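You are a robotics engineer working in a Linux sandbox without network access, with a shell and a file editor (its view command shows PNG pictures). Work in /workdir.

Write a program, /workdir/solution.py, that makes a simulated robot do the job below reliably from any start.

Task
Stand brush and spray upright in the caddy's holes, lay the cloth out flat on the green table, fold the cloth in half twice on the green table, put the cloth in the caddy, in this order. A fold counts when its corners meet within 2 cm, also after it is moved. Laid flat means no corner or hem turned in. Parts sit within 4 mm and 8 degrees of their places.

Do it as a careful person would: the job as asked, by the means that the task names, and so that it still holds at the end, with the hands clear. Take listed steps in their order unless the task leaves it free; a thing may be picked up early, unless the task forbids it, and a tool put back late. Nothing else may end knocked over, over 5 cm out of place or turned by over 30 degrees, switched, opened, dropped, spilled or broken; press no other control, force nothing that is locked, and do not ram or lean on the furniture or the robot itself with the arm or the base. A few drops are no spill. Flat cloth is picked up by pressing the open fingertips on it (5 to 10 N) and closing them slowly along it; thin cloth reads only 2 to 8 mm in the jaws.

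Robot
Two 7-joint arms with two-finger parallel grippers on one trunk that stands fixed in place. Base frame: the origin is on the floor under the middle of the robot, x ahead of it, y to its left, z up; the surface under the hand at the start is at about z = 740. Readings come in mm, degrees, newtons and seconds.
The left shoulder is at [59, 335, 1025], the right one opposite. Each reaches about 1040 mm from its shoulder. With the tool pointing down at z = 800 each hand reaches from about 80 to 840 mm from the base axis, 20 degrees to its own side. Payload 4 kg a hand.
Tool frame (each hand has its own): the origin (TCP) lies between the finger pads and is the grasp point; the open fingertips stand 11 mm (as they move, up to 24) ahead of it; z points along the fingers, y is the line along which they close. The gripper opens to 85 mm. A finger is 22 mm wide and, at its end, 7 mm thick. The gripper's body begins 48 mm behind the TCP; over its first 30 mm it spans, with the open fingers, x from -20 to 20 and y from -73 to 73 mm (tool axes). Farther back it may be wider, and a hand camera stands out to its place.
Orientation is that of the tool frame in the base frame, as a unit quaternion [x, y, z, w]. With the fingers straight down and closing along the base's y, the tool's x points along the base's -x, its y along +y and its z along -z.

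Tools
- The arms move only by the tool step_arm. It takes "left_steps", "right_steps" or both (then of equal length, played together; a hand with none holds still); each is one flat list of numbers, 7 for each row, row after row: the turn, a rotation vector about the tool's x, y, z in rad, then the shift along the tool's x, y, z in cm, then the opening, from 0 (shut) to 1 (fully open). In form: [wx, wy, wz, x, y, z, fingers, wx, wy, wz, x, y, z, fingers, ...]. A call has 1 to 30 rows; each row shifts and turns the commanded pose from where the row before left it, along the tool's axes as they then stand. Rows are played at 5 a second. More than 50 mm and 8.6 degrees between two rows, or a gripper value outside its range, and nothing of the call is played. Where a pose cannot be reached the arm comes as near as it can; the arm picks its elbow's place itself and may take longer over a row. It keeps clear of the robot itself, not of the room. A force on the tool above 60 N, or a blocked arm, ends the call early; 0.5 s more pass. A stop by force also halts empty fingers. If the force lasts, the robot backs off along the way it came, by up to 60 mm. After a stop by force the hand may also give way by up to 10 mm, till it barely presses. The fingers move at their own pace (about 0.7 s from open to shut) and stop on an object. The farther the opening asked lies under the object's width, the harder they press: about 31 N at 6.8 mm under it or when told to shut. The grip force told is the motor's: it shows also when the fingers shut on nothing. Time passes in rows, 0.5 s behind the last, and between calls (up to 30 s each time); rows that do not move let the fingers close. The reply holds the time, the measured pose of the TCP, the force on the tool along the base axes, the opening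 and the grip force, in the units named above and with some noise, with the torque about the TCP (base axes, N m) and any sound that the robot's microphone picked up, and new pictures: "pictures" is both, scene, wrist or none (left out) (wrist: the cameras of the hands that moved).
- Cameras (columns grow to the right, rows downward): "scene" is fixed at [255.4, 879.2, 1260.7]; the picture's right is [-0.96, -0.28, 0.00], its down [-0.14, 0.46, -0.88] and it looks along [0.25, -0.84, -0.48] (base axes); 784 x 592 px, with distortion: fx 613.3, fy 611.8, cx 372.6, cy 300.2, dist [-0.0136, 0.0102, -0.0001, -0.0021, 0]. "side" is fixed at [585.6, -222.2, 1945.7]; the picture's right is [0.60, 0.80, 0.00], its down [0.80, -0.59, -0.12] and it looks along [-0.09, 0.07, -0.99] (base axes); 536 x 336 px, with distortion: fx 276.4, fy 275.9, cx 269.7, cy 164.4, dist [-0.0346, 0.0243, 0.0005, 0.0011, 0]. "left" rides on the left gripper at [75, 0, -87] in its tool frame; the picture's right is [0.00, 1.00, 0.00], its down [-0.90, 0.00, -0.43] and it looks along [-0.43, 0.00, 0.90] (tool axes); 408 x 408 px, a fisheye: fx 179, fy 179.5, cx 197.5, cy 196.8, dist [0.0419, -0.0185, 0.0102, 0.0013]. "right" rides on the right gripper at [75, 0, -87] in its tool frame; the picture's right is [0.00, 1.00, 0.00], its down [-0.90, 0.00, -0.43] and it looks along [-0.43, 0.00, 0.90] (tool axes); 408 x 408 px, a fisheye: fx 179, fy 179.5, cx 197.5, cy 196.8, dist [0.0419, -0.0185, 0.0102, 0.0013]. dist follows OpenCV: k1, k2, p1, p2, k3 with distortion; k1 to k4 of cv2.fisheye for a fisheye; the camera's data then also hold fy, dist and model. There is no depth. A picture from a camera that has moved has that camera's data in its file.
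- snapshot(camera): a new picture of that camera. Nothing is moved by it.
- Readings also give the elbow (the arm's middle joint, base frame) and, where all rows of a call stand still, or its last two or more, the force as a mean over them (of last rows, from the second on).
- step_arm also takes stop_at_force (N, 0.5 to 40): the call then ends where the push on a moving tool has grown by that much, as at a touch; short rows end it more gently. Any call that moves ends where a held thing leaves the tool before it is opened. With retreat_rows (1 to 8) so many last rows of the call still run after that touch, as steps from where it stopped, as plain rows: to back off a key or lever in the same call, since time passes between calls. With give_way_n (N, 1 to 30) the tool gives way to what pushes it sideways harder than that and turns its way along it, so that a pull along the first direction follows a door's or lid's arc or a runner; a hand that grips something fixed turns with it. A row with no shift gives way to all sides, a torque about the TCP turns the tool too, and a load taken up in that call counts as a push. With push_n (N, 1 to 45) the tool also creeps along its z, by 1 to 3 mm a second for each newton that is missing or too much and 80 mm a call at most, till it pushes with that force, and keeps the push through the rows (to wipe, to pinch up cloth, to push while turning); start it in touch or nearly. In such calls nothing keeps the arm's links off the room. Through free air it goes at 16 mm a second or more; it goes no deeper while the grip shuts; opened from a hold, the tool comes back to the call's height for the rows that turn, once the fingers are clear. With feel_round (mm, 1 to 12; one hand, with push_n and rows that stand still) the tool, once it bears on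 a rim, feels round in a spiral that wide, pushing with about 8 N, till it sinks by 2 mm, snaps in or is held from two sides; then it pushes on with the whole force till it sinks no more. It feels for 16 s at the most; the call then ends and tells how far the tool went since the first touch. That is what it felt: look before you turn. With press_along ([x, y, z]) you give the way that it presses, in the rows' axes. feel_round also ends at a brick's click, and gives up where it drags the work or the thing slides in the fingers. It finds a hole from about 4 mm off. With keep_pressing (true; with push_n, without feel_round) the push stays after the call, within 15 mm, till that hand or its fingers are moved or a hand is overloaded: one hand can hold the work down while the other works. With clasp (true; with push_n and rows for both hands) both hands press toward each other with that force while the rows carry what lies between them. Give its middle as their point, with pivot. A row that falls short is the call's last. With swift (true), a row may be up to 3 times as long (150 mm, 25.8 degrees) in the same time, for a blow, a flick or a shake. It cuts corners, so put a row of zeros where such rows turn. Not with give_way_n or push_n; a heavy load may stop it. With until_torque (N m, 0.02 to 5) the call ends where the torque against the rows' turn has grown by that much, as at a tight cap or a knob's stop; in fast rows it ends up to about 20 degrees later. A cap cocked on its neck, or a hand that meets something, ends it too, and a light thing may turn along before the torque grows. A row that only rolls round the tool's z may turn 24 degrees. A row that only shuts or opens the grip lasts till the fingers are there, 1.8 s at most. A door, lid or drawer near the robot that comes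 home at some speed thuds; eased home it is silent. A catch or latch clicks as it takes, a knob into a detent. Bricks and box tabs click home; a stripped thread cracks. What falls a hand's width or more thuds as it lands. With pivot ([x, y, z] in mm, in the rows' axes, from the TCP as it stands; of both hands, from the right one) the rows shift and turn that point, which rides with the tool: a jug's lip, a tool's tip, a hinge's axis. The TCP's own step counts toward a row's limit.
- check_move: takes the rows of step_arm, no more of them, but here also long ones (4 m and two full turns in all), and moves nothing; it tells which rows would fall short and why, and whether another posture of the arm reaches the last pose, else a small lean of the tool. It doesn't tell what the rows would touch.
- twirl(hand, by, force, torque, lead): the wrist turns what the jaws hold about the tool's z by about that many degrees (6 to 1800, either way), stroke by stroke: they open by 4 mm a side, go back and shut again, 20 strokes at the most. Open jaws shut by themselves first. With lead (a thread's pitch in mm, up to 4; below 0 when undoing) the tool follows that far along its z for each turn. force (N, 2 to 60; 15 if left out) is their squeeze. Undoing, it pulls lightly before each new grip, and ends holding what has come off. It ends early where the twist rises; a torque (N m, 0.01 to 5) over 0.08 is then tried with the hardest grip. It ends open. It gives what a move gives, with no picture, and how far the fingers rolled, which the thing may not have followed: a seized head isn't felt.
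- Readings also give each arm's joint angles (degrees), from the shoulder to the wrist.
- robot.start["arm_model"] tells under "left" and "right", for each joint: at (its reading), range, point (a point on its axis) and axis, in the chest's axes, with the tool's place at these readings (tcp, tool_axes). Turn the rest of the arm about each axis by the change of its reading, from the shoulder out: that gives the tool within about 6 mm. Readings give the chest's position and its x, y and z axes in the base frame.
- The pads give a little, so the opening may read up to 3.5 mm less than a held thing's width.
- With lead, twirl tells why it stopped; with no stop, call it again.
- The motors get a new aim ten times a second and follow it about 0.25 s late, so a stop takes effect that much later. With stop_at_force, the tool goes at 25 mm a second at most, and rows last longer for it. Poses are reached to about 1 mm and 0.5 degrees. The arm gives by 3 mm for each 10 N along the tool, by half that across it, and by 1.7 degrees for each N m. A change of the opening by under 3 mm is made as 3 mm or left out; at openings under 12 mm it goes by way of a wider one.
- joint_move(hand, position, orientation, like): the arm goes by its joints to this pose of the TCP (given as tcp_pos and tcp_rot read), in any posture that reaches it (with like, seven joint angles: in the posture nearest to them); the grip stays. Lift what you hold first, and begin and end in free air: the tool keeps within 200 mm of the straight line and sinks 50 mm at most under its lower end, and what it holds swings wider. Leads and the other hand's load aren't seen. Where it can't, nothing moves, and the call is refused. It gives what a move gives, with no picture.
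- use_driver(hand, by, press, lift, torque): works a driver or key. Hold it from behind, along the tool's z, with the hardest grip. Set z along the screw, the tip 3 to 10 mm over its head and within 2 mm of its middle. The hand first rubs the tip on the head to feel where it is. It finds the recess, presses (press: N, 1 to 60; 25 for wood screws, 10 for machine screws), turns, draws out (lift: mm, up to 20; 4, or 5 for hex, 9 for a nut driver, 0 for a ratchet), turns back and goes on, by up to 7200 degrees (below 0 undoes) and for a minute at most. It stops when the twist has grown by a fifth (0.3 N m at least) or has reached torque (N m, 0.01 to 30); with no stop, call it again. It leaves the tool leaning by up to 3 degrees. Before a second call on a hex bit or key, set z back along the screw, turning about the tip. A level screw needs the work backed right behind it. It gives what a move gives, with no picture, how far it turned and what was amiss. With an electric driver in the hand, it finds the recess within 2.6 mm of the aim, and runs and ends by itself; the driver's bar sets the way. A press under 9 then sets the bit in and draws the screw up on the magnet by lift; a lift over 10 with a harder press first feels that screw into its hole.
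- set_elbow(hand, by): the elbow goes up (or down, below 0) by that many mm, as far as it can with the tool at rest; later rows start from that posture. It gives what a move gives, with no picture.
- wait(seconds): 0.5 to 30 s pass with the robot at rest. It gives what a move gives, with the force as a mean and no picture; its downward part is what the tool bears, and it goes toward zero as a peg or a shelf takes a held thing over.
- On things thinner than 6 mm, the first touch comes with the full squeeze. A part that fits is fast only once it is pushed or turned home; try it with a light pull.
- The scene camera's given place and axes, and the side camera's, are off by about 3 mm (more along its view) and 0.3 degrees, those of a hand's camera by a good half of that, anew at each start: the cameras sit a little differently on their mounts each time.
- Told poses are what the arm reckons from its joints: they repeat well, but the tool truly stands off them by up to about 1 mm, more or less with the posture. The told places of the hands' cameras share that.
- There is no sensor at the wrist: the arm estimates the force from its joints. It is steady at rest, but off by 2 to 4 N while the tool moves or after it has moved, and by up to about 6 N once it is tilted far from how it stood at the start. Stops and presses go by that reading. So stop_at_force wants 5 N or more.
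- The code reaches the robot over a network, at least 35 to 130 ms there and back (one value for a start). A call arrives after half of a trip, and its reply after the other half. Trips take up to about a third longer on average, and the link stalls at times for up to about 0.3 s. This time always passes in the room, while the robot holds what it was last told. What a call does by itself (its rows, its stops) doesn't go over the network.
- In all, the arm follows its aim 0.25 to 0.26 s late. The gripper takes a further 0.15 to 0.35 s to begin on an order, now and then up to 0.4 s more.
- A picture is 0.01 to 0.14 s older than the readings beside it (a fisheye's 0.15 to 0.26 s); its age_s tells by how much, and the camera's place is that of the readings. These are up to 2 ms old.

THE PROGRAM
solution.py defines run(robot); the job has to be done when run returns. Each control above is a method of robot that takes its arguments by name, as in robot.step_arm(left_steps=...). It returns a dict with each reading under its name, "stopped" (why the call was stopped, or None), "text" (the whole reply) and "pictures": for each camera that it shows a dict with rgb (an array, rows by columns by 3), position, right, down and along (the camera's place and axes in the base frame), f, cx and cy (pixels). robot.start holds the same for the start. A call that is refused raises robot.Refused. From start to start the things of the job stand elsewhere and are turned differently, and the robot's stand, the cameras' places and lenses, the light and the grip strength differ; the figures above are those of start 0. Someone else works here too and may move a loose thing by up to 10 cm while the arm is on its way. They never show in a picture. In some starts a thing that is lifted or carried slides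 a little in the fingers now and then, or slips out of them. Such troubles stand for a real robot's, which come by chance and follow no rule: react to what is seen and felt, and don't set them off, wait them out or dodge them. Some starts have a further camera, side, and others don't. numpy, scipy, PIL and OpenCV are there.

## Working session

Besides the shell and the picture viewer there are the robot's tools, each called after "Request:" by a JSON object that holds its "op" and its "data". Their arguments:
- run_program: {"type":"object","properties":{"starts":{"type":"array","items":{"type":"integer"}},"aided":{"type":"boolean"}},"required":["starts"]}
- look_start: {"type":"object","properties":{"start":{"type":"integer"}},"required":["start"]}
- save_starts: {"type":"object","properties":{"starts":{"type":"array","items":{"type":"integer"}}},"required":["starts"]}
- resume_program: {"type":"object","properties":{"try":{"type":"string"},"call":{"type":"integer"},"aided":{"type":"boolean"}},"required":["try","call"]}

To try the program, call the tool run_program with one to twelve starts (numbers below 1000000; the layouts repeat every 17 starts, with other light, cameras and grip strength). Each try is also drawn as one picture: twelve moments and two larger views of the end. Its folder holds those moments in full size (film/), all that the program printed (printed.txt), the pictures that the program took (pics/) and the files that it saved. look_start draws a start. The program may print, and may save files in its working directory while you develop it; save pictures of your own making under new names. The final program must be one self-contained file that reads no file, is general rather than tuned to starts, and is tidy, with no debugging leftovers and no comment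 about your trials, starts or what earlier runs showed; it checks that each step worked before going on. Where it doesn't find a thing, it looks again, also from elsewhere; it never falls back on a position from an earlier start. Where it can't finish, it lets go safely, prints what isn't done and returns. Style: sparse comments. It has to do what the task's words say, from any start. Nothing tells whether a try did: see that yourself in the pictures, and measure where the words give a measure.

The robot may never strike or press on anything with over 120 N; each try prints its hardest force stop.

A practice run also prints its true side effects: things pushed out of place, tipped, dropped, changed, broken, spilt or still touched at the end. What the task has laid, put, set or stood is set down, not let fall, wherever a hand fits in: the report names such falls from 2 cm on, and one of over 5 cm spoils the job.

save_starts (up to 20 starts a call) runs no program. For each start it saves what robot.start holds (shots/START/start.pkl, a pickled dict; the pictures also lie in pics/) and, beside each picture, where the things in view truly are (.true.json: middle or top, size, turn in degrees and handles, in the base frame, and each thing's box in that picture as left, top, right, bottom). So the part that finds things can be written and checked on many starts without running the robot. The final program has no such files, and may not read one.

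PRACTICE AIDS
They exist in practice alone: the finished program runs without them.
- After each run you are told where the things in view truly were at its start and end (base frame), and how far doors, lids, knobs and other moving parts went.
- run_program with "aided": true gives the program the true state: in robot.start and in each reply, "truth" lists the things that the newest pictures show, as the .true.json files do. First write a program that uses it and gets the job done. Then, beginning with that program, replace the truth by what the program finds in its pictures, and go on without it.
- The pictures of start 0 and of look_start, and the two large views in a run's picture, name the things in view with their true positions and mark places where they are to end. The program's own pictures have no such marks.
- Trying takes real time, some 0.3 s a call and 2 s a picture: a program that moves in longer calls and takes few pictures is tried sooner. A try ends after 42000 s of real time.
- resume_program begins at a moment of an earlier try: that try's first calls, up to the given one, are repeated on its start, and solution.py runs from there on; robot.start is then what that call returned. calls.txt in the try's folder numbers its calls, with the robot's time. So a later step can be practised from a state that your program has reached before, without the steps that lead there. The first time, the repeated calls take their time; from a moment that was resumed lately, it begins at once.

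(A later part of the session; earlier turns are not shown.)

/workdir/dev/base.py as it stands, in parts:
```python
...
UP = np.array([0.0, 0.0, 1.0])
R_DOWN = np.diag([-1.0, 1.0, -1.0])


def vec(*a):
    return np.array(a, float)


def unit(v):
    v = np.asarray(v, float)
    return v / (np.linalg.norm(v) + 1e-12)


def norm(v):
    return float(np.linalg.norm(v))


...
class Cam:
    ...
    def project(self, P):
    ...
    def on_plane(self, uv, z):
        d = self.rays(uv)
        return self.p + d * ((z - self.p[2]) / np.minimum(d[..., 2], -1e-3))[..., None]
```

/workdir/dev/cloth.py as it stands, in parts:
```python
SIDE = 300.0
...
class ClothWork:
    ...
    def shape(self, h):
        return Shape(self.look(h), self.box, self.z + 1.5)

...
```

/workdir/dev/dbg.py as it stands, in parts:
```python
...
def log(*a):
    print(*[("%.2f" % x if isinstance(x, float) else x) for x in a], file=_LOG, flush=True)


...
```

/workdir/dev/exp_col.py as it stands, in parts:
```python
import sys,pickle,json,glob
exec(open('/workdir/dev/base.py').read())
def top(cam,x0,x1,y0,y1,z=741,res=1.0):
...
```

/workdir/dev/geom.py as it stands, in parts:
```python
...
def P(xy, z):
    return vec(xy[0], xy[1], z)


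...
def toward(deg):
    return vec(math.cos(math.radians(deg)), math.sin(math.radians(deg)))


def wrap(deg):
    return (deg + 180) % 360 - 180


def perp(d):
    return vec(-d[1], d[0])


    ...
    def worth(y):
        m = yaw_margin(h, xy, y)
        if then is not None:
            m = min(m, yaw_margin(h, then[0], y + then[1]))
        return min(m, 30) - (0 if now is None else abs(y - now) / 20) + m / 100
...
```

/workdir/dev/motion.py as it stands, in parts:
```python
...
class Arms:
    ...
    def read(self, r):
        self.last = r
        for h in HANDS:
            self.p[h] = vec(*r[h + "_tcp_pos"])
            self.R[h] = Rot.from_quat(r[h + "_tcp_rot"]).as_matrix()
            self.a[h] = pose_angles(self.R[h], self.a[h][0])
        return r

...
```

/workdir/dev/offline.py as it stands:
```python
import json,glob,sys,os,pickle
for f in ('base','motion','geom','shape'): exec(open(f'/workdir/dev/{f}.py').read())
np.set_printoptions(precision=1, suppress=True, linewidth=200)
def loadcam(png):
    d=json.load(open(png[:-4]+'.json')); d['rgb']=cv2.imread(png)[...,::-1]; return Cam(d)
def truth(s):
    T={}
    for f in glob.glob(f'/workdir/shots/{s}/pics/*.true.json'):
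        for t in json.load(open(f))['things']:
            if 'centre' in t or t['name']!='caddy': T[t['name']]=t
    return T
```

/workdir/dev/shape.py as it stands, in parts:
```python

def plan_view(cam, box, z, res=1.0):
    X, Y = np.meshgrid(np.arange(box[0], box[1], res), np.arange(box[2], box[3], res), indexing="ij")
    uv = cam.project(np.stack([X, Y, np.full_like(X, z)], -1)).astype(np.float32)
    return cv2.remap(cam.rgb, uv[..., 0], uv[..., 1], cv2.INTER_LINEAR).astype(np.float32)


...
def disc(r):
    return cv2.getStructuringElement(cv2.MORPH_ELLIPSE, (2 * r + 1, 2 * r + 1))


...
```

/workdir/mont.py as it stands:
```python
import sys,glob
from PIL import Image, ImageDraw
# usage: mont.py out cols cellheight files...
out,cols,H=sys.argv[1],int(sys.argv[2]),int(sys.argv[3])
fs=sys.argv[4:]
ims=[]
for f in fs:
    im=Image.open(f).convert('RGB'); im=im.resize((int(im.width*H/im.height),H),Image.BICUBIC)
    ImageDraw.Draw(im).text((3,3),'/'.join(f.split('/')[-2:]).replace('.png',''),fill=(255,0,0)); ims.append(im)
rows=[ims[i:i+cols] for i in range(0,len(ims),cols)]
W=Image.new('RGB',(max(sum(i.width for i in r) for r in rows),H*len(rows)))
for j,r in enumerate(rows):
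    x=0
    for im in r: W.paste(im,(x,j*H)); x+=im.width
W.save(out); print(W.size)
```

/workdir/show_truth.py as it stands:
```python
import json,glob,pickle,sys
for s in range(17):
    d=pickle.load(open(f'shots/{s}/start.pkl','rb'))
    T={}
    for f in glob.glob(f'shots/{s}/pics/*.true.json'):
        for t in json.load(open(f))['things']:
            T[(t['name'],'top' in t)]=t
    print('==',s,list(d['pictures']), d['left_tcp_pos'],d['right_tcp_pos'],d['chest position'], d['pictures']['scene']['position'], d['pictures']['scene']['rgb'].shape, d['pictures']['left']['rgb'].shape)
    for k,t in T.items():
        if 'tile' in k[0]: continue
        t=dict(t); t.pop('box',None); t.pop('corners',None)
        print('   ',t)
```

View /workdir/start0/pics/000_scene.png

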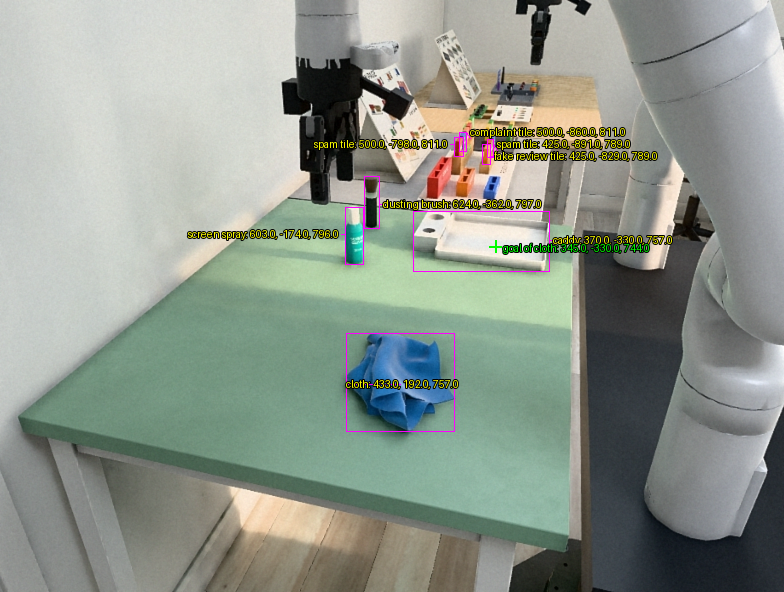

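```bash
cd /workdir && python3 mont.py /tmp/a.png 4 330 $(for k in 1 2 3 4 5 6 7 8 9 10 11 12; do echo shots/$k/pics/000_scene.png; done) && python3 mont.py /tmp/b.png 3 408 runs/002_start0/pics/002_right.png runs/002_start0/pics/005_left.png runs/003_start0/pics/002_left.png runs/003_start1/pics/002_left.png runs/003_start2/pics/002_left.png runs/003_start6/pics/002_left.png; python3 show_truth.py | head -70
```

```text
(1748, 990)
== 0 ['scene', 'right', 'left', 'side'] [508.8, 190.5, 1023.5] [309.4, -572.5, 1085.3] [0.0, -0.1, 1024.7] [ 255.4  879.2 1260.7] (592, 784, 3) (408, 408, 3)
    {'name': 'dusting brush', 'centre': [624.0, -362.0, 797.0], 'size': [32.0, 32.0, 115.0], 'yaw': -32.0, 'tilt': 0, 'foot_top_z': [740.0, 855.0]}
    {'name': 'screen spray', 'centre': [603.0, -174.0, 796.0], 'size': [34.0, 34.0, 112.0], 'yaw': -44.0, 'tilt': 0, 'foot_top_z': [740.0, 852.0]}
    {'name': 'cloth', 'centre': [433.0, 192.0, 757.0], 'top_z': 796.0, 'own_corners': [[493.0, 80.0, 741.0], [447.0, 157.0, 741.0], [358.0, 249.0, 741.0], [337.0, 211.0, 741.0]], 'lies_open': 0.23}
    {'name': 'green table', 'top': [535.0, -40.0, 740.0], 'size': [880.0, 690.0], 'yaw': -90.0}
    {'name': 'caddy', 'top': [345.0, -330.0, 744.0], 'size': [206.0, 206.0], 'yaw': -90.0}
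    {'name': 'caddy', 'centre': [370.0, -330.0, 757.0], 'size': [215.0, 265.0, 34.0], 'yaw': -90.0, 'tilt': 0, 'foot_top_z': [740.0, 774.0]}
== 1 ['scene', 'right', 'left', 'side'] [478.8, 257.6, 1023.6] [330.6, -548.5, 1075.1] [-0.1, 0.0, 1024.9] [ 149.8  905.7 1164.3] (592, 784, 3) (408, 408, 3)
    {'name': 'dusting brush', 'centre': [650.0, -321.0, 797.0], 'size': [32.0, 32.0, 115.0], 'yaw': 13.0, 'tilt': 0, 'foot_top_z': [740.0, 855.0]}
    {'name': 'screen spray', 'centre': [537.0, -112.0, 796.0], 'size': [34.0, 34.0, 112.0], 'yaw': 64.0, 'tilt': 0, 'foot_top_z': [740.0, 852.0]}
    {'name': 'cloth', 'centre': [494.0, 245.0, 760.0], 'top_z': 793.0, 'own_corners': [[580.0, 186.0, 743.0], [504.0, 200.0, 741.0], [405.0, 323.0, 741.0], [544.0, 232.0, 783.0]], 'lies_open': 0.16}
    {'name': 'green table', 'top': [585.0, 10.0, 740.0], 'size': [880.0, 690.0], 'yaw': -90.0}
    {'name': 'caddy', 'top': [395.0, -280.0, 744.0], 'size': [206.0, 206.0], 'yaw': -90.0}
    {'name': 'caddy', 'centre': [420.0, -280.0, 757.0], 'size': [215.0, 265.0, 34.0], 'yaw': -90.0, 'tilt': 0, 'foot_top_z': [740.0, 774.0]}
== 2 ['scene', 'right', 'left', 'side'] [492.9, 229.6, 1043.1] [306.6, -575.3, 1076.8] [0.0, 0.1, 1024.9] [ 182.2  896.7 1123.5] (592, 784, 3) (408, 408, 3)
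    {'name': 'dusting brush', 'centre': [691.0, -322.0, 797.0], 'size': [32.0, 32.0, 115.0], 'yaw': 106.0, 'tilt': 0, 'foot_top_z': [740.0, 855.0]}
    {'name': 'screen spray', 'centre': [584.0, -273.0, 796.0], 'size': [34.0, 34.0, 112.0], 'yaw': -128.0, 'tilt': 0, 'foot_top_z': [740.0, 852.0]}
    {'name': 'cloth', 'centre': [497.0, 200.0, 756.0], 'top_z': 789.0, 'own_corners': [[593.0, 173.0, 742.0], [503.0, 159.0, 741.0], [396.0, 245.0, 741.0], [568.0, 209.0, 741.0]], 'lies_open': 0.18}
    {'name': 'green table', 'top': [535.0, -40.0, 740.0], 'size': [880.0, 690.0], 'yaw': -90.0}
    {'name': 'caddy', 'top': [345.0, -330.0, 744.0], 'size': [206.0, 206.0], 'yaw': -90.0}
    {'name': 'caddy', 'centre': [370.0, -330.0, 757.0], 'size': [215.0, 265.0, 34.0], 'yaw': -90.0, 'tilt': 0, 'foot_top_z': [740.0, 774.0]}
== 3 ['scene', 'right', 'left', 'side'] [438.7, 137.7, 1087.8] [307.4, -572.2, 1084.1] [0.2, 0.0, 1024.6] [  747.9 -1074.7  1124.2] (592, 784, 3) (408, 408, 3)
    {'name': 'dusting brush', 'centre': [554.0, -159.0, 797.0], 'size': [32.0, 32.0, 115.0], 'yaw': 125.0, 'tilt': 0, 'foot_top_z': [740.0, 855.0]}
    {'name': 'screen spray', 'centre': [685.0, -392.0, 796.0], 'size': [34.0, 34.0, 112.0], 'yaw': 85.0, 'tilt': 0, 'foot_top_z': [740.0, 852.0]}
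    {'name': 'cloth', 'centre': [442.0, 191.0, 757.0], 'top_z': 799.0, 'own_corners': [[510.0, 79.0, 742.0], [457.0, 149.0, 741.0], [359.0, 208.0, 741.0], [352.0, 239.0, 741.0]], 'lies_open': 0.23}
    {'name': 'green table', 'top': [585.0, -40.0, 740.0], 'size': [880.0, 690.0], 'yaw': -90.0}
    {'name': 'caddy', 'top': [395.0, -330.0, 744.0], 'size': [206.0, 206.0], 'yaw': -90.0}
    {'name': 'caddy', 'centre': [420.0, -330.0, 757.0], 'size': [215.0, 265.0, 34.0], 'yaw': -90.0, 'tilt': 0, 'foot_top_z': [740.0, 774.0]}
== 4 ['scene', 'right', 'left', 'side'] [422.6, 180.0, 1072.8] [506.8, -196.3, 1044.0] [0.1, 0.1, 1024.8] [  225.3 -1041.1  1098.5] (592, 784, 3) (408, 408, 3)
    {'name': 'dusting brush', 'centre': [684.0, -301.0, 797.0], 'size': [32.0, 32.0, 115.0], 'yaw': -130.0, 'tilt': 0, 'foot_top_z': [740.0, 855.0]}
    {'name': 'screen spray', 'centre': [658.0, -238.0, 796.0], 'size': [34.0, 34.0, 112.0], 'yaw': 8.0, 'tilt': 0, 'foot_top_z': [740.0, 852.0]}
    {'name': 'cloth', 'centre': [482.0, 248.0, 760.0], 'top_z': 815.0, 'own_corners': [[551.0, 153.0, 741.0], [495.0, 221.0, 741.0], [380.0, 277.0, 741.0], [525.0, 204.0, 772.0]], 'lies_open': 0.19}
    {'name': 'green table', 'top': [585.0, -40.0, 740.0], 'size': [880.0, 690.0], 'yaw': -90.0}
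    {'name': 'caddy', 'top': [395.0, -330.0, 744.0], 'size': [206.0, 206.0], 'yaw': -90.0}
    {'name': 'caddy', 'centre': [420.0, -330.0, 757.0], 'size': [215.0, 265.0, 34.0], 'yaw': -90.0, 'tilt': 0, 'foot_top_z': [740.0, 774.0]}
== 5 ['scene', 'right', 'left', 'side'] [528.0, 128.0, 1013.4] [465.5, -281.0, 1083.7] [-0.1, 0.1, 1025.0] [   86.  -1102.9  1138.1] (592, 784, 3) (408, 408, 3)
    {'name': 'dusting brush', 'centre': [592.0, -371.0, 797.0], 'size': [32.0, 32.0, 115.0], 'yaw': -52.0, 'tilt': 0, 'foot_top_z': [740.0, 855.0]}
    {'name': 'screen spray', 'centre': [670.0, -396.0, 796.0], 'size': [34.0, 34.0, 112.0], 'yaw': -154.0, 'tilt': 0, 'foot_top_z': [740.0, 852.0]}
    {'name': 'cloth', 'centre': [345.0, 129.0, 759.0], 'top_z': 807.0, 'own_corners': [[454.0, 98.0, 741.0], [362.0, 95.0, 741.0], [263.0, 104.0, 741.0], [406.0, 128.0, 770.0]], 'lies_open': 0.21}
    {'name': 'green table', 'top': [535.0, -140.0, 740.0], 'size': [880.0, 690.0], 'yaw': -90.0}
    {'name': 'caddy', 'top': [345.0, -430.0, 744.0], 'size': [206.0, 206.0], 'yaw': -90.0}
    {'name': 'caddy', 'centre': [370.0, -430.0, 757.0], 'size': [215.0, 265.0, 34.0], 'yaw': -90.0, 'tilt': 0, 'foot_top_z': [740.0, 774.0]}
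== 6 ['scene', 'right', 'left', 'side'] [444.0, 118.6, 1063.3] [475.9, -262.7, 1023.8] [-0.1, 0.2, 1024.5] [ 284.1  994.5 1107.9] (592, 784, 3) (408, 408, 3)
    {'name': 'dusting brush', 'centre': [609.0, -377.0, 797.0], 'size': [32.0, 32.0, 115.0], 'yaw': 64.0, 'tilt': 0, 'foot_top_z': [740.0, 855.0]}
    {'name': 'screen spray', 'centre': [476.0, -473.0, 796.0], 'size': [34.0, 34.0, 112.0], 'yaw': -97.0, 'tilt': 0, 'foot_top_z': [740.0, 852.0]}
    {'name': 'cloth', 'centre': [410.0, 244.0, 764.0], 'top_z': 832.0, 'own_corners': [[509.0, 207.0, 741.0], [426.0, 222.0, 741.0], [315.0, 273.0, 744.0], [485.0, 215.0, 763.0]], 'lies_open': 0.16}
    {'name': 'green table', 'top': [535.0, -40.0, 740.0], 'size': [880.0, 690.0], 'yaw': -90.0}
    {'name': 'caddy', 'top': [345.0, -330.0, 744.0], 'size': [206.0, 206.0], 'yaw': -90.0}
    {'name': 'caddy', 'centre': [370.0, -330.0, 757.0], 'size': [215.0, 265.0, 34.0], 'yaw': -90.0, 'tilt': 0, 'foot_top_z': [740.0, 774.0]}
== 7 ['scene', 'right', 'left', 'side'] [439.6, 135.7, 1042.7] [300.1, -581.8, 1066.7] [0.0, 0.1, 1024.7] [ 512.2  893.5 1294.2] (592, 784, 3) (408, 408, 3)
    {'name': 'dusting brush', 'centre': [721.0, -318.0, 797.0], 'size': [32.0, 32.0, 115.0], 'yaw': 94.0, 'tilt': 0, 'foot_top_z': [740.0, 855.0]}
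    {'name': 'screen spray', 'centre': [683.0, -422.0, 796.0], 'size': [34.0, 34.0, 112.0], 'yaw': 70.0, 'tilt': 0, 'foot_top_z': [740.0, 852.0]}
    {'name': 'cloth', 'centre': [488.0, 274.0, 758.0], 'top_z': 791.0, 'own_corners': [[577.0, 211.0, 741.0], [493.0, 225.0, 741.0], [390.0, 319.0, 741.0], [562.0, 260.0, 741.0]], 'lies_open': 0.18}
    {'name': 'green table', 'top': [585.0, -40.0, 740.0], 'size': [880.0, 690.0], 'yaw': -90.0}
    {'name': 'caddy', 'top': [395.0, -330.0, 744.0], 'size': [206.0, 206.0], 'yaw': -90.0}
    {'name': 'caddy', 'centre': [420.0, -330.0, 757.0], 'size': [215.0, 265.0, 34.0], 'yaw': -90.0, 'tilt': 0, 'foot_top_z': [740.0, 774.0]}
== 8 ['scene', 'right', 'left', 'side'] [425.3, 176.8, 1062.2] [308.8, -573.5, 1076.4] [-0.0, 0.1, 1024.8] [ 379.2  896.  1273.6] (592, 784, 3) (408, 408, 3)
    {'name': 'dusting brush', 'centre': [641.0, -310.0, 797.0], 'size': [32.0, 32.0, 115.0], 'yaw': 104.0, 'tilt': 0, 'foot_top_z': [740.0, 855.0]}
    {'name': 'screen spray', 'centre': [573.0, -242.0, 796.0], 'size': [34.0, 34.0, 112.0], 'yaw': 64.0, 'tilt': 0, 'foot_top_z': [740.0, 852.0]}
    {'name': 'cloth', 'centre': [437.0, 295.0, 757.0], 'top_z': 790.0, 'own_corners': [[518.0, 209.0, 742.0], [454.0, 243.0, 741.0], [328.0, 385.0, 741.0], [485.0, 253.0, 759.0]], 'lies_open': 0.22}
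    {'name': 'green table', 'top': [535.0, -40.0, 740.0], 'size': [880.0, 690.0], 'yaw': -90.0}
    {'name': 'caddy', 'top': [345.0, -330.0, 744.0], 'size': [206.0, 206.0], 'yaw': -90.0}
    {'name': 'caddy', 'centre': [370.0, -330.0, 757.0], 'size': [215.0, 265.0, 34.0], 'yaw': -90.0, 'tilt': 0, 'foot_top_z': [740.0, 774.0]}
== 9 ['scene', 'right', 'left', 'side'] [498.2, 216.7, 1061.0] [485.0, -244.4, 993.4] [0.0, -0.0, 1024.7] [  -42.2 -1330.1  1150.3] (592, 784, 3) (408, 408, 3)
    {'name': 'dusting brush', 'centre': [641.0, -180.0, 797.0], 'size': [32.0, 32.0, 115.0], 'yaw': 11.0, 'tilt': 0, 'foot_top_z': [740.0, 855.0]}
    {'name': 'screen spray', 'centre': [553.0, -385.0, 796.0], 'size': [34.0, 34.0, 112.0], 'yaw': 91.0, 'tilt': 0, 'foot_top_z': [740.0, 852.0]}
    {'name': 'cloth', 'centre': [441.0, 186.0, 758.0], 'top_z': 802.0, 'own_corners': [[492.0, 69.0, 743.0], [455.0, 155.0, 741.0], [356.0, 226.0, 745.0], [345.0, 202.0, 741.0]], 'lies_open': 0.22}
    {'name': 'green table', 'top': [535.0, -40.0, 740.0], 'size': [880.0, 690.0], 'yaw': -90.0}
    {'name': 'caddy', 'top': [345.0, -330.0, 744.0], 'size': [206.0, 206.0], 'yaw': -90.0}
    {'name': 'caddy', 'centre': [370.0, -330.0, 757.0], 'size': [215.0, 265.0, 34.0], 'yaw': -90.0, 'tilt': 0, 'foot_top_z': [740.0, 774.0]}Traceback (most recent call last):
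  File "/workdir/mont.py", line 8, in <module>
    im=Image.open(f).convert('RGB'); im=im.resize((int(im.width*H/im.height),H),Image.BICUBIC)
       ~~~~~~~~~~^^^
    fp = builtins.open(filename, "rb")
FileNotFoundError: [Errno 2] No such file or directory: 'runs/003_start2/pics/002_left.png'
```

View /tmp/a.png

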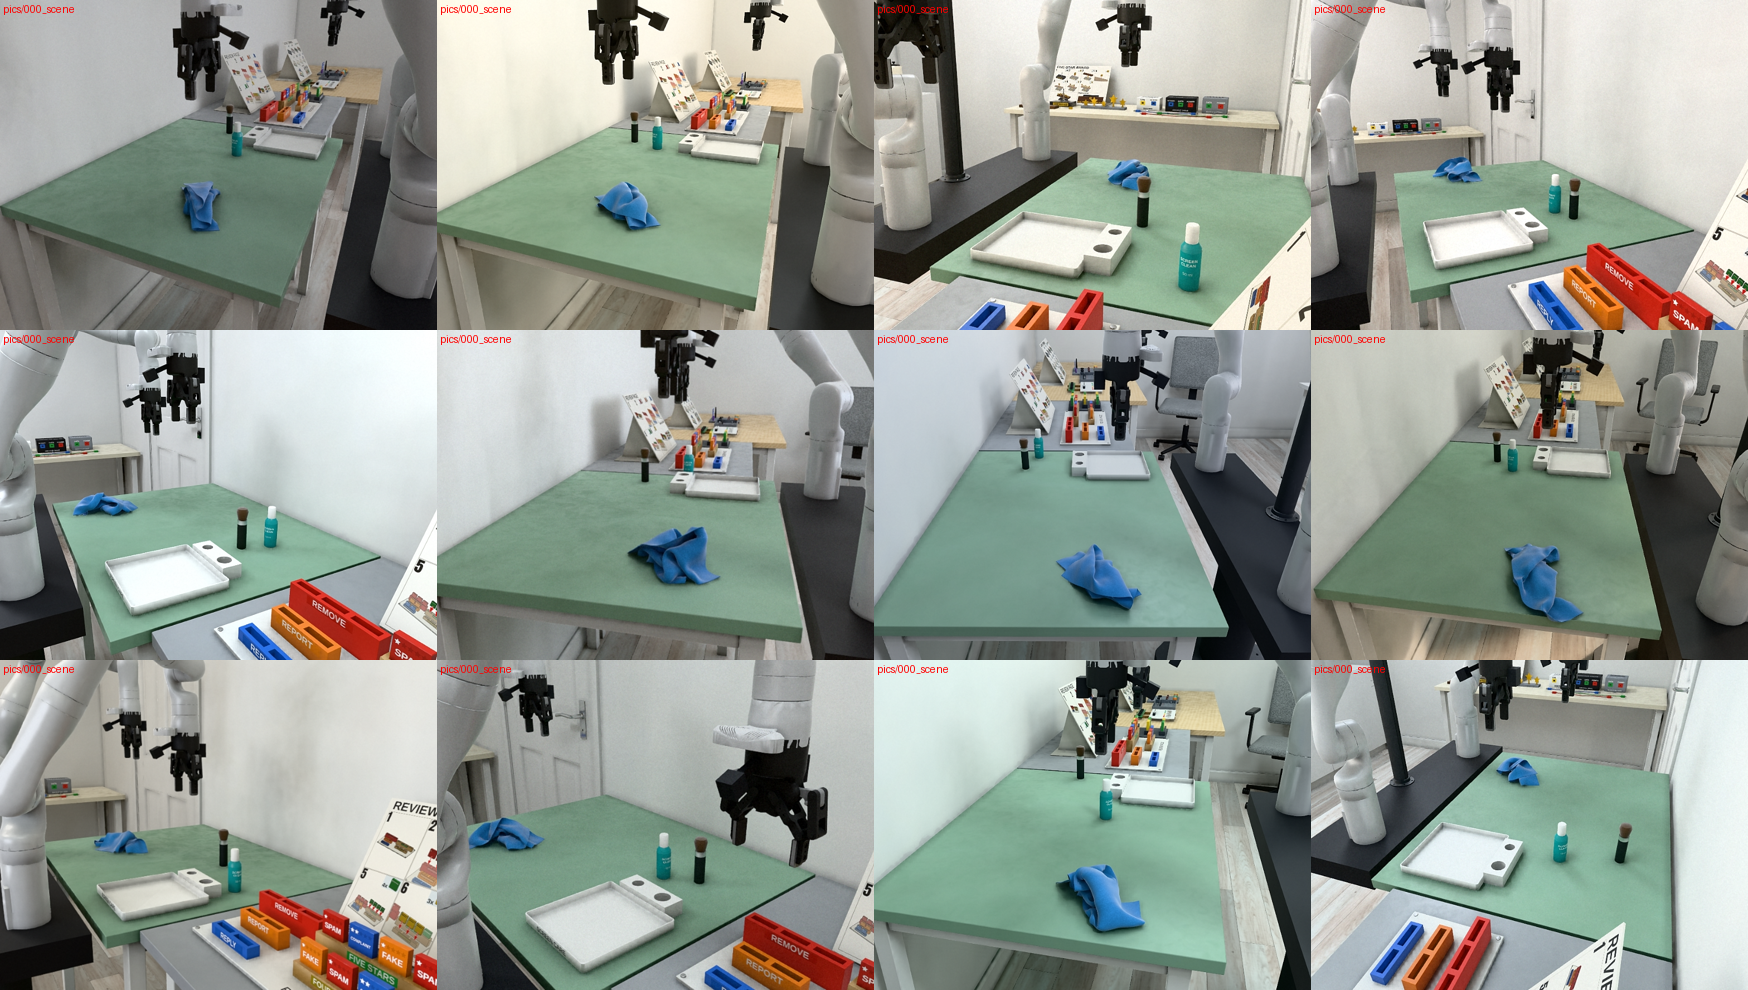

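View /tmp/b.png

```text
The path /tmp/b.png does not exist. Please provide a valid path.
```

```bash
cd /workdir && python3 mont.py /tmp/b.png 4 408 runs/002_start0/pics/002_right.png shots/4/pics/000_right.png shots/5/pics/000_right.png shots/6/pics/000_right.png shots/9/pics/000_right.png shots/13/pics/000_right.png shots/14/pics/000_right.png shots/16/pics/000_right.png; python3 - <<'E'
import cv2,numpy as np
ims=[]
for k,box in ((3,(440,300,620,540)),(10,(480,210,660,450)),(12,(380,260,560,500))):
    im=cv2.imread(f'/workdir/shots/{k}/pics/000_scene.png')[box[1]:box[3],box[0]:box[2]]
    ims.append(cv2.resize(im,None,fx=3,fy=3,interpolation=cv2.INTER_CUBIC))
cv2.imwrite('/tmp/a.png',np.hstack(ims))
E
```

```text
(1632, 816)
```

View /tmp/b.png

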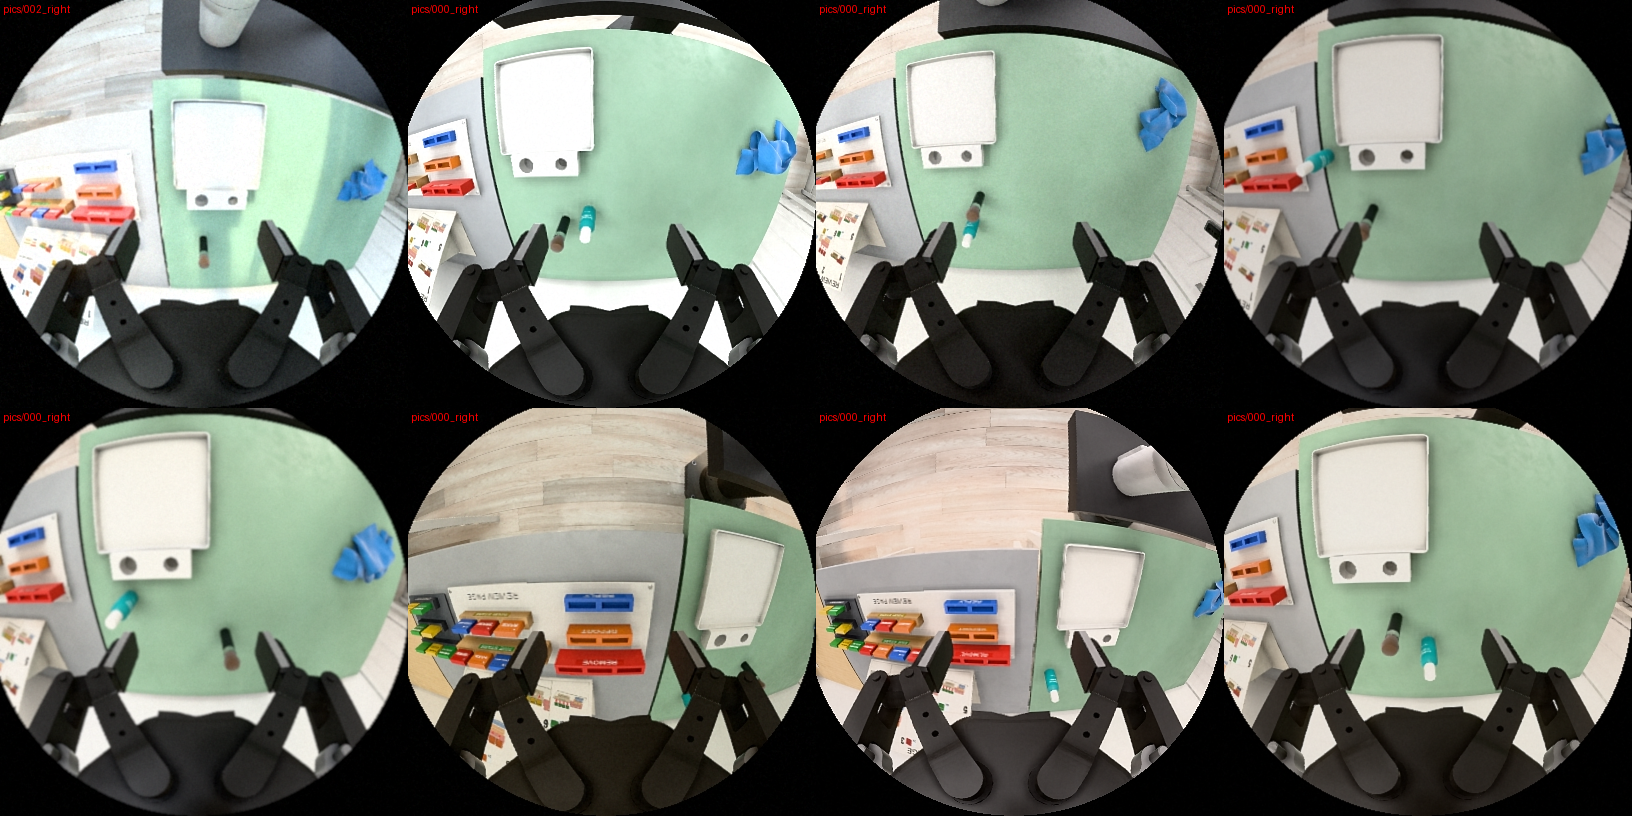

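View /tmp/a.png

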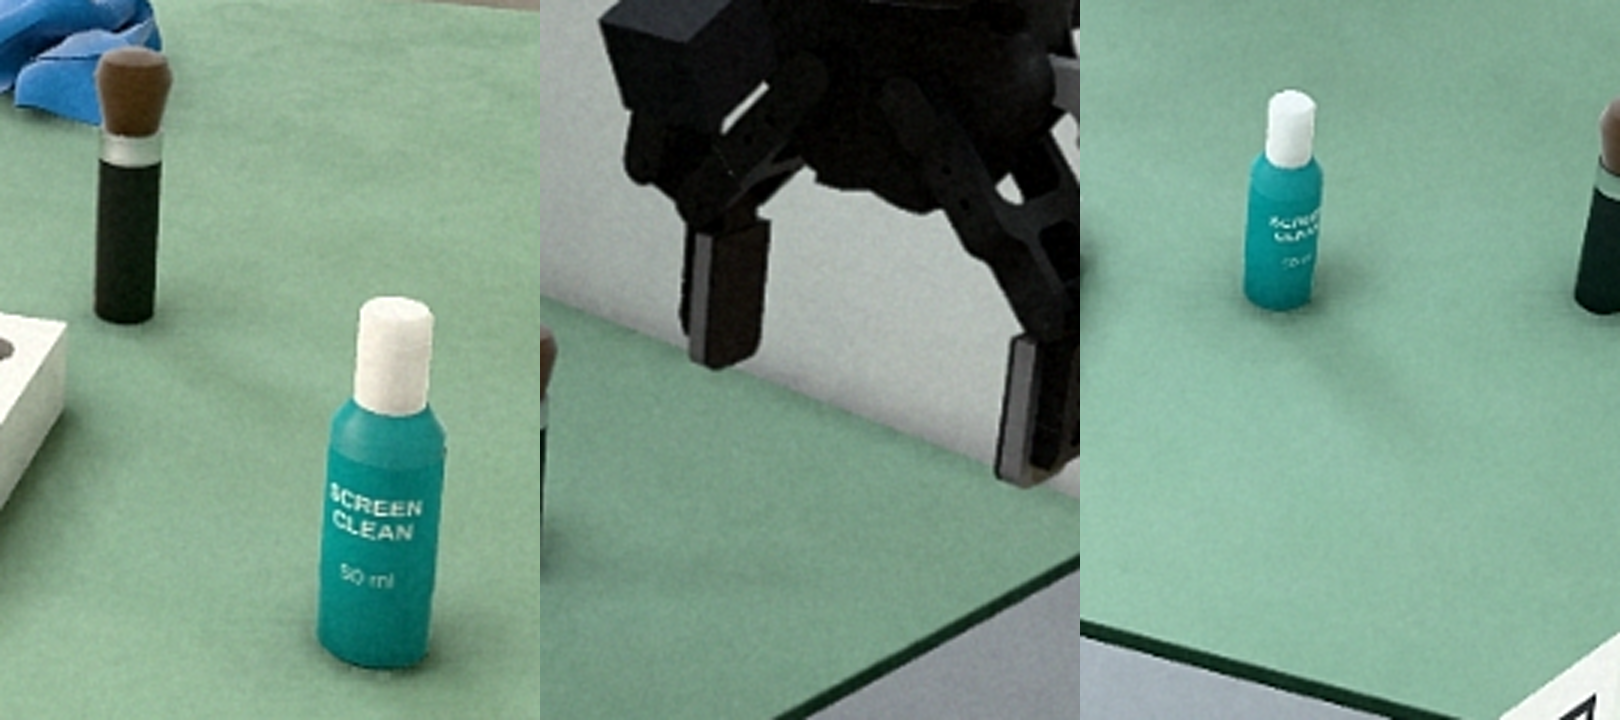

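```bash
cd /workdir && mkdir -p dev/old && cp dev/*.py dev/old/ && cat > dev/see.py <<'E'


# ---------------------------------------------------------------- seeing the solid things

def ramp(x, lo, hi):
    return np.clip((x - lo) / (hi - lo), 0, 1)


def climb(worth, x, steps, rounds):
    """Coordinate search with steps that halve."""
    x, best = np.array(x, float), worth(x)
    for k in range(rounds):
        for _ in range(6):
            start = best
            for move in np.r_[np.diag(steps), -np.diag(steps)] / 2 ** k:
                value = worth(x + move)
                if value > best:
                    x, best = x + move, value
            if best == start:
                break
    return x, best


class Sight:
    """A picture sorted into colours, which are told against the table's green."""

    def __init__(self, cam):
        self.cam, self.zoom = cam, 3 if cam.fish else 1
        f = cv2.GaussianBlur(cam.rgb.astype(np.float32), (0, 0), 0.7)
        s = f.sum(-1) + 30
        r, b = (f[..., 1] - f[..., 0]) / s, (f[..., 1] - f[..., 2]) / s
        table = f[(r > 0.033) & (r < 0.12) & (b > 0.033) & (b < 0.12) & (s > 150)]
        f *= vec(132, 160, 133) / np.median(table, 0) if len(table) > 500 else 1
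        f = cv2.resize(f, None, fx=self.zoom, fy=self.zoom, interpolation=cv2.INTER_LINEAR)
        s = f.sum(-1) + 30
        r, b, red = (f[..., 1] - f[..., 0]) / s, (f[..., 1] - f[..., 2]) / s, f[..., 0] / 132
        lit = ramp(red, 0.35, 0.7)
        self.green = ramp(r, 0.02, 0.045) * ramp(b, 0.015, 0.04) * lit
        self.white = ramp(np.abs(r) + np.abs(b), 0.09, 0.05) * ramp(red, 0.7, 1.0)
        teal = ramp(r, 0.08, 0.2) * ramp(b, -0.05, -0.02) * ramp(b, 0.1, 0.07)
        black = ramp(f[..., 1], 110, 60) * ramp(r, 0.2, 0.13)
        brown = ramp(r, 0, -0.04) * ramp(r, -0.2, -0.15) * ramp(b, 0.01, 0.03) * ramp(s, 420, 360)
        self.gain = {"white": self.white - self.green, "teal": teal - self.green - 0.3 * self.white,
                     "black": black - self.green - self.white, "brown": brown - self.green - self.white}

    def pixels(self, pts):
        return (self.cam.project(pts) + 0.5) * self.zoom - 0.5

    def plan(self, layer, box, z, res):
        uv = self.pixels(plan_grid(box, z, res)).astype(np.float32)
        return cv2.remap(layer, uv[..., 0], uv[..., 1], cv2.INTER_LINEAR)

    def spots(self, colour, z):
        """Where the largest patches of a colour would lie at a height."""
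        _, _, stats, centres = cv2.connectedComponentsWithStats((self.gain[colour] > 0.5).astype(np.uint8))
        order = [k for k in np.argsort(-stats[:, 4]) if k and stats[k, 4] > 8 * self.zoom ** 2]
        return self.cam.on_plane((centres[order] + 0.5) / self.zoom - 0.5, z)[:, :2]

    def match(self, solids):
        """Area, in square mm, in which the picture bears out these convex solids, and their whole area."""
        solids = sorted(solids, key=lambda s: -norm(s[0].mean(0) - self.cam.p))
        shapes = [self.pixels(pts) for pts, _ in solids]
        size = np.array(self.green.shape[::-1])
        lo = np.clip(np.concatenate(shapes).min(0), 0, size).astype(int)
        hi = np.clip(np.concatenate(shapes).max(0) + 2, 0, size).astype(int)
        if (hi <= lo).any():
            return 0.0, 0.0
        drawn = np.zeros((hi - lo)[::-1], np.uint8)
        for k, uv in enumerate(shapes, 1):
            cv2.fillConvexPoly(drawn, cv2.convexHull(np.round((uv - lo) * 16).astype(np.int32)), k, shift=4)
        scale = (norm(solids[0][0].mean(0) - self.cam.p) / self.cam.f[0] / self.zoom) ** 2
        seen = [self.gain[colour][lo[1]:hi[1], lo[0]:hi[0]][drawn == k] for k, (_, colour) in enumerate(solids, 1) if colour]
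        return sum(float(g.sum()) for g in seen) * scale, sum(map(len, seen)) * scale


def borne_out(sights, solids):
    return sum(s.match(solids)[0] for s in sights)


def share_seen(sights, solids):
    return max(good / (whole + 1) for good, whole in (s.match(solids) for s in sights))


def find_table(sights):
    """Near, far, right and left edge of the green top."""
    box, res = (100, 1150, -750, 750), 4
    green = np.max([s.plan(s.green, box, TOP, res) for s in sights], 0) > 0.6
    green = cv2.morphologyEx(green.astype(np.uint8), cv2.MORPH_OPEN, disc(2))
    n, labels, stats, _ = cv2.connectedComponentsWithStats(green)
    if n < 2 or stats[1:, 4].max() * res ** 2 < 2 * SIDE ** 2:
        return None
    green = labels == 1 + np.argmax(stats[1:, 4])
    xs, ys = (np.flatnonzero(n > 0.3 * n.max()) * res for n in (green.sum(1), green.sum(0)))
    return box[0] + xs[0], box[0] + xs[-1], box[2] + ys[0], box[2] + ys[-1]


class Caddy:
    """A square tray with a block on one side, in which are the two holes."""
    HALF, WALL, FLOOR, BLOCK, REACH, APART = 107.5, 22.0, 4.0, 34.0, 132.5, 40.0

    def __init__(self, x, y, yaw):
        self.centre, self.yaw = vec(x, y), yaw

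    def at(self, ahead, left):
        d = toward(self.yaw)
        return self.centre + d * ahead + perp(d) * left

    def solids(self):
        boxes = ((-self.HALF, self.HALF, self.HALF, self.WALL), (self.HALF, self.HALF + 50, 75, self.BLOCK))
        return [(np.array([P(self.at(a, b), TOP + z) for a in np.linspace(a0, a1, 4) for b in np.linspace(-w, w, 4) for z in (0, top)]),
                 "white") for a0, a1, w, top in boxes]

    def refit(self, sights):
        x, _ = climb(lambda x: borne_out(sights, Caddy(*x).solids()), (*self.centre, self.yaw), (6, 6, 3), 4)
        return Caddy(*x)

    @staticmethod
    def find(sights, box):
        white = np.max([s.plan(s.white, box, TOP + 20, 3) for s in sights], 0) > 0.5
        white = cv2.morphologyEx(white.astype(np.uint8), cv2.MORPH_OPEN, disc(6))
        guesses = []
        for c in cv2.findContours(white, cv2.RETR_EXTERNAL, cv2.CHAIN_APPROX_SIMPLE)[0]:
            if cv2.contourArea(c) * 9 > 15000:
                xy, _, yaw = cv2.minAreaRect((c[:, 0, ::-1] * 3 + vec(box[0], box[2])).astype(np.float32))
                guesses += [Caddy(*(xy - 25 * toward(a)), wrap(a)) for a in yaw + 90 * np.arange(4)]
        best = max((c.refit(sights) for c in guesses), key=lambda c: borne_out(sights, c.solids()), default=None)
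        return best if best and share_seen(sights, best.solids()) > 0.6 else None


def find_hole(cam, near, radii):
    """Middle, radius and clearness of the round dark hole near a place on the caddy's block."""
    res, span = 0.5, 34
    box = (near[0] - span, near[0] + span, near[1] - span, near[1] + span)
    light = cv2.GaussianBlur(np.log(plan_view(cam, box, TOP + Caddy.BLOCK, res).sum(-1) + 30), (0, 0), 1.0)
    best = None
    for radius in radii:
        n = int(radius / res) + 5
        out = np.hypot(*np.mgrid[-n:n + 1, -n:n + 1]) * res - radius
        inner, outer = np.exp(-(out + 1) ** 2), np.exp(-(out - 1) ** 2)
        edge = cv2.matchTemplate(light, (outer / outer.sum() - inner / inner.sum()).astype(np.float32), cv2.TM_CCORR)
        edge = cv2.resize(edge, None, fx=5, fy=5, interpolation=cv2.INTER_CUBIC)
        k = np.array(np.unravel_index(edge.argmax(), edge.shape))
        if best is None or edge.max() > best[2]:
            best = (near - span + ((k - 2) / 5 + n) * res, radius, float(edge.max()))
    return best


class Item:
    """A round thing, as sections (from, radius, to, radius, colour) along its axis."""

    def __init__(self, name, bore, mark, sections):
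        self.name, self.bore, self.mark, self.sections = name, bore, mark, sections
        self.radius, self.length = sections[0][1], sections[-1][2]

    def solids(self, foot, axis=UP, sunk=0):
        u = unit(np.cross(axis, vec(0.3, 0.5, 0.4)))
        turn = np.linspace(0, 2 * math.pi, 20, endpoint=False)[:, None]
        ring = np.cos(turn) * u + np.sin(turn) * np.cross(axis, u)
        return [(np.r_[foot + axis * max(a, sunk) + ring * ra, foot + axis * b + ring * rb], colour)
                for a, ra, b, rb, colour in self.sections]

    def pose(self, x):
        """Foot and axis: (x, y) stands for upright, (x, y, heading) for lying with its middle there."""
        if len(x) == 2:
            return P(x, TOP), UP
        axis = P(toward(x[2]), 0)
        return P(x, TOP + self.radius) - axis * self.length / 2, axis

    def refit(self, sights, x):
        return climb(lambda x: borne_out(sights, self.solids(*self.pose(x))), x, (4, 4, 10)[:len(x)], 5)

    def find(self, sights, within):
        colour, height = self.mark
        upright = [xy for s in sights for xy in [p for p in s.spots(colour, TOP + height) if within(p)][:3]]
        lying = [(*(xy - toward(a) * (height - self.length / 2)), a) for s in sights
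                 for xy in [p for p in s.spots(colour, TOP + self.radius) if within(p)][:3] for a in range(0, 360, 20)]
        fits = [self.refit(sights, max(guesses, key=lambda x: borne_out(sights, self.solids(*self.pose(x)))))
                for guesses in (upright, lying) if guesses]
        x = max(fits, key=lambda fit: fit[1], default=[None])[0]
        return x if x is not None and share_seen(sights, self.solids(*self.pose(x))) > 0.45 else None


BRUSH = Item("brush", 13.5, ("brown", 103), [(0, 12, 72, 12, "black"), (72, 12, 85, 12, None),
                                             (85, 11, 105, 16, "brown"), (105, 16, 115, 9, "brown")])
SPRAY = Item("spray", 17.75, ("teal", 42), [(0, 17, 76, 17, "teal"), (76, 17, 85, 11, "teal"), (85, 10.5, 112, 10.5, "white")])
E
python3 - <<'E'
import re
s=open('/workdir/dev/shape.py').read()
s=s.replace('''def plan_view(cam, box, z, res=1.0):
    X, Y = np.meshgrid(np.arange(box[0], box[1], res), np.arange(box[2], box[3], res), indexing="ij")
    uv = cam.project(np.stack([X, Y, np.full_like(X, z)], -1)).astype(np.float32)
''','''def plan_grid(box, z, res):
    X, Y = np.meshgrid(np.arange(box[0], box[1], res), np.arange(box[2], box[3], res), indexing="ij")
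    return np.stack([X, Y, np.full(X.shape, z)], -1)


def plan_view(cam, box, z, res=1.0):
    uv = cam.project(plan_grid(box, z, res)).astype(np.float32)
''')
open('/workdir/dev/shape.py','w').write(s)
s=open('/workdir/dev/base.py').read()
s=s.replace('R_DOWN = np.diag([-1.0, 1.0, -1.0])\n','R_DOWN = np.diag([-1.0, 1.0, -1.0])\nTOP = 740.0\nSIDE = 305.0\n')
open('/workdir/dev/base.py','w').write(s)
s=open('/workdir/dev/offline.py').read().replace("'geom','shape')","'geom','shape','see')")
open('/workdir/dev/offline.py','w').write(s)
E
cat > /tmp/t.py <<'E'
exec(open('/workdir/dev/offline.py').read())
import time
for k in range(17):
    T=truth(k); t0=time.time()
    cams={n:loadcam(f'/workdir/shots/{k}/pics/000_{n}.png') for n in ('left','right','scene')}
    S={n:Sight(c) for n,c in cams.items()}
    tb=find_table([S['left'],S['right']])
    tt=T['green table']['top']; tru=(tt[0]-345,tt[0]+345,tt[1]-440,tt[1]+440)
    c=Caddy.find([S['right']],tru)
    out=[k,np.array(tb)-tru if tb else None, None if c is None else np.r_[c.centre-vec(tt[0]-190,tt[1]-290),c.yaw]]
    within=lambda p: tru[0]<p[0]<tru[1] and tru[2]<p[1]<tru[3]
    for it,name in ((BRUSH,'dusting brush'),(SPRAY,'screen spray')):
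        x=it.find(list(S.values()),within)
        out.append(None if x is None else (np.r_[x[:2]-T[name]['centre'][:2],x[2:]], [round(share_seen([s],it.solids(*it.pose(x))),2) for s in S.values()]))
    if c:
        for sg in (1,-1):
            xy,r,e=find_hole(cams['right'],c.at(132.5,40*sg),np.arange(12,20,.5))
            out+=[xy-vec(tt[0]-57.5,tt[1]-290+40*sg),float(r),round(e,2)]
    print(*out,'%.1fs'%(time.time()-t0))
E
python3 /tmp/t.py
```

```text
0 [-6. -8. -6. -6.] [-3.   1.5  0.4] (array([-0.3,  6.8]), [np.float64(0.16), np.float64(0.98), np.float64(0.5)]) (array([ 0.5, -1. ]), [np.float64(0.34), np.float64(0.57), np.float64(0.48)]) [-3.6 -2.7] 12.0 0.18 [-6.4 -1.3] 14.5 0.15 1.6s
1 [-4. -6. -8. -4.] [-0.8  0.8  0. ] (array([0.7, 1.9]), [np.float64(0.45), np.float64(0.78), np.float64(0.45)]) (array([-0.7, -0.2]), [np.float64(0.74), np.float64(0.8), np.float64(0.65)]) [-1.  -1.9] 12.0 0.24 [-1.  -2.4] 16.0 0.24 1.5s
2 [-2. -4. -6. -2.] [-1.5  2.2  0.8] (array([-6.7, 13.4]), [np.float64(0.5), np.float64(0.85), np.float64(0.66)]) (array([0.2, 1.4]), [np.float64(0.74), np.float64(0.69), np.float64(0.82)]) [-0.5  1.2] 12.0 0.21 [0.8 0.8] 16.0 0.2 1.4s
3 [-4. -2. -6.  2.] [-1.5 -0.8  0.4] (array([-0.6, -2.1]), [np.float64(0.58), np.float64(0.46), np.float64(0.54)]) (array([ 1.2, -2.5]), [np.float64(0.75), np.float64(0.66), np.float64(0.74)]) [-3.  -3.5] 12.0 0.18 [-13.8 -19.6] 12.0 0.18 1.0s
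4 [-4. -2. -2.  2.] [ -2.8  -1.2 -90.8] (array([ 0. , -2.3]), [np.float64(0.05), np.float64(0.59), np.float64(0.54)]) (array([ 0.1, -2.7]), [np.float64(0.73), np.float64(0.75), np.float64(0.79)]) [-115.2 -180. ] 12.0 0.13 [-193.6  -84.3] 12.0 0.14 0.7s
5 [-2. -4. -6. -2.] [  0.2  -2.7 -90. ] (array([-4.4,  1.6]), [np.float64(0.47), np.float64(0.49), np.float64(0.46)]) (array([-4.8,  0.9]), [np.float64(0.69), np.float64(0.57), np.float64(0.8)]) [ -90.6 -167.1] 12.0 0.11 [-159.5  -86.9] 12.0 0.12 1.0s
6 [-6. -4. -6. -2.] [ -1.2  -1.2 -90.4] (array([ 0.1, -0.4]), [np.float64(0.47), np.float64(0.48), np.float64(0.57)]) (array([-1.2, -0.4]), [np.float64(0.73), np.float64(0.83), np.float64(0.49)]) [ -99.1 -170.7] 12.0 0.09 [-193.3  -91.3] 12.0 0.11 1.0s
7 [ -4.  -2. -10.  -2.] [0.8 2.2 0.4] (array([ 1.3, -1.5]), [np.float64(0.54), np.float64(0.57), np.float64(0.12)]) (array([ 1.9, -1.1]), [np.float64(0.83), np.float64(0.74), np.float64(0.69)]) [ 0.2 -0.7] 12.0 0.14 [ 9.8 22.3] 12.0 0.13 1.0s
8 [ -2.   0. -10.  -6.] [-1.5  1.5  0. ] (array([-499.5,  709.3,  320. ]), [np.float64(0.38), 0.0, np.float64(0.92)]) (array([-2. , -1.3]), [np.float64(0.73), np.float64(0.8), np.float64(0.78)]) [-0.6 -0.9] 12.0 0.25 [-0.2 -1.8] 16.0 0.25 1.0s
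9 [ -2.   0. -10.  -2.] [ -1.2  -3.5 -90.8] (array([ 0.6, -1.7]), [np.float64(0.56), np.float64(0.59), np.float64(0.7)]) (array([-0. , -2.3]), [np.float64(0.79), np.float64(0.78), np.float64(0.86)]) [-106.8 -169.7] 12.0 0.06 [-193.7 -104.2] 12.0 0.08 1.0s
10 [-6. -4. -6.  2.] [ 0.2  4.2 90. ] None (array([-1.8,  1.9]), [np.float64(0.8), np.float64(0.7), np.float64(0.68)]) [-190.6  112.2] 12.0 0.01 [-107.6  195.9] 12.0 0.0 1.0s
11 [ -2.  -4. -12.  -4.] [ -2.8  -8.8 -90. ] (array([-2.1, -1.8]), [np.float64(0.4), np.float64(0.67), np.float64(0.32)]) (array([-2.1, -4.9]), [np.float64(0.66), np.float64(0.78), np.float64(0.72)]) [-105.6 -170.1] 12.0 0.07 [-194.9  -90.4] 12.0 0.07 1.0s
12 [-6. -4. -6. -2.] [ 1.5 -2.2 -0.4] None (array([-1.9, -0.9]), [np.float64(0.64), np.float64(0.78), np.float64(0.84)]) [ 0.6 -0.9] 12.0 0.28 [ 0.6 -0.9] 16.0 0.23 0.7s
13 [-4. -2. -4.  0.] [-2.2  9.   0.8] (array([-1. , -0.7]), [np.float64(0.4), np.float64(0.8), np.float64(0.45)]) (array([-0.9,  0.8]), [np.float64(0.7), np.float64(0.27), np.float64(0.82)]) [-2.   3.5] 12.0 0.27 [-1.3  3. ] 16.5 0.26 0.8s
14 [-2. -8. -8. -4.] [-0.8 -0.8  0. ] (array([ 1.2, -3. ]), [np.float64(0.45), np.float64(0.55), np.float64(0.23)]) (array([ 3.3, -2.4]), [np.float64(0.5), np.float64(0.73), np.float64(0.6)]) [-2.1 -3.6] 12.0 0.31 [  1.1 -12.6] 15.5 0.27 1.3s
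15 [-6. -4. -4.  0.] [ -3.5  -3.5 -90.8] (array([ 0.1, -3.1]), [np.float64(0.6), np.float64(0.52), np.float64(0.66)]) (array([-0.2, -2.3]), [np.float64(0.68), np.float64(0.71), np.float64(0.67)]) [-103.5 -172.8] 12.0 0.16 [-197.4 -108.8] 12.0 0.24 1.1s
16 [  0.   2. -12.   0.] [ -0.5  -0.5 -90.4] (array([-2.2, -0.5]), [np.float64(0.58), np.float64(0.65), np.float64(0.71)]) (array([-3.6, -0.4]), [np.float64(0.72), np.float64(0.84), np.float64(0.5)]) [ -96.8 -164.1] 12.0 0.13 [-193.6  -98.6] 12.0 0.16 0.9s
```

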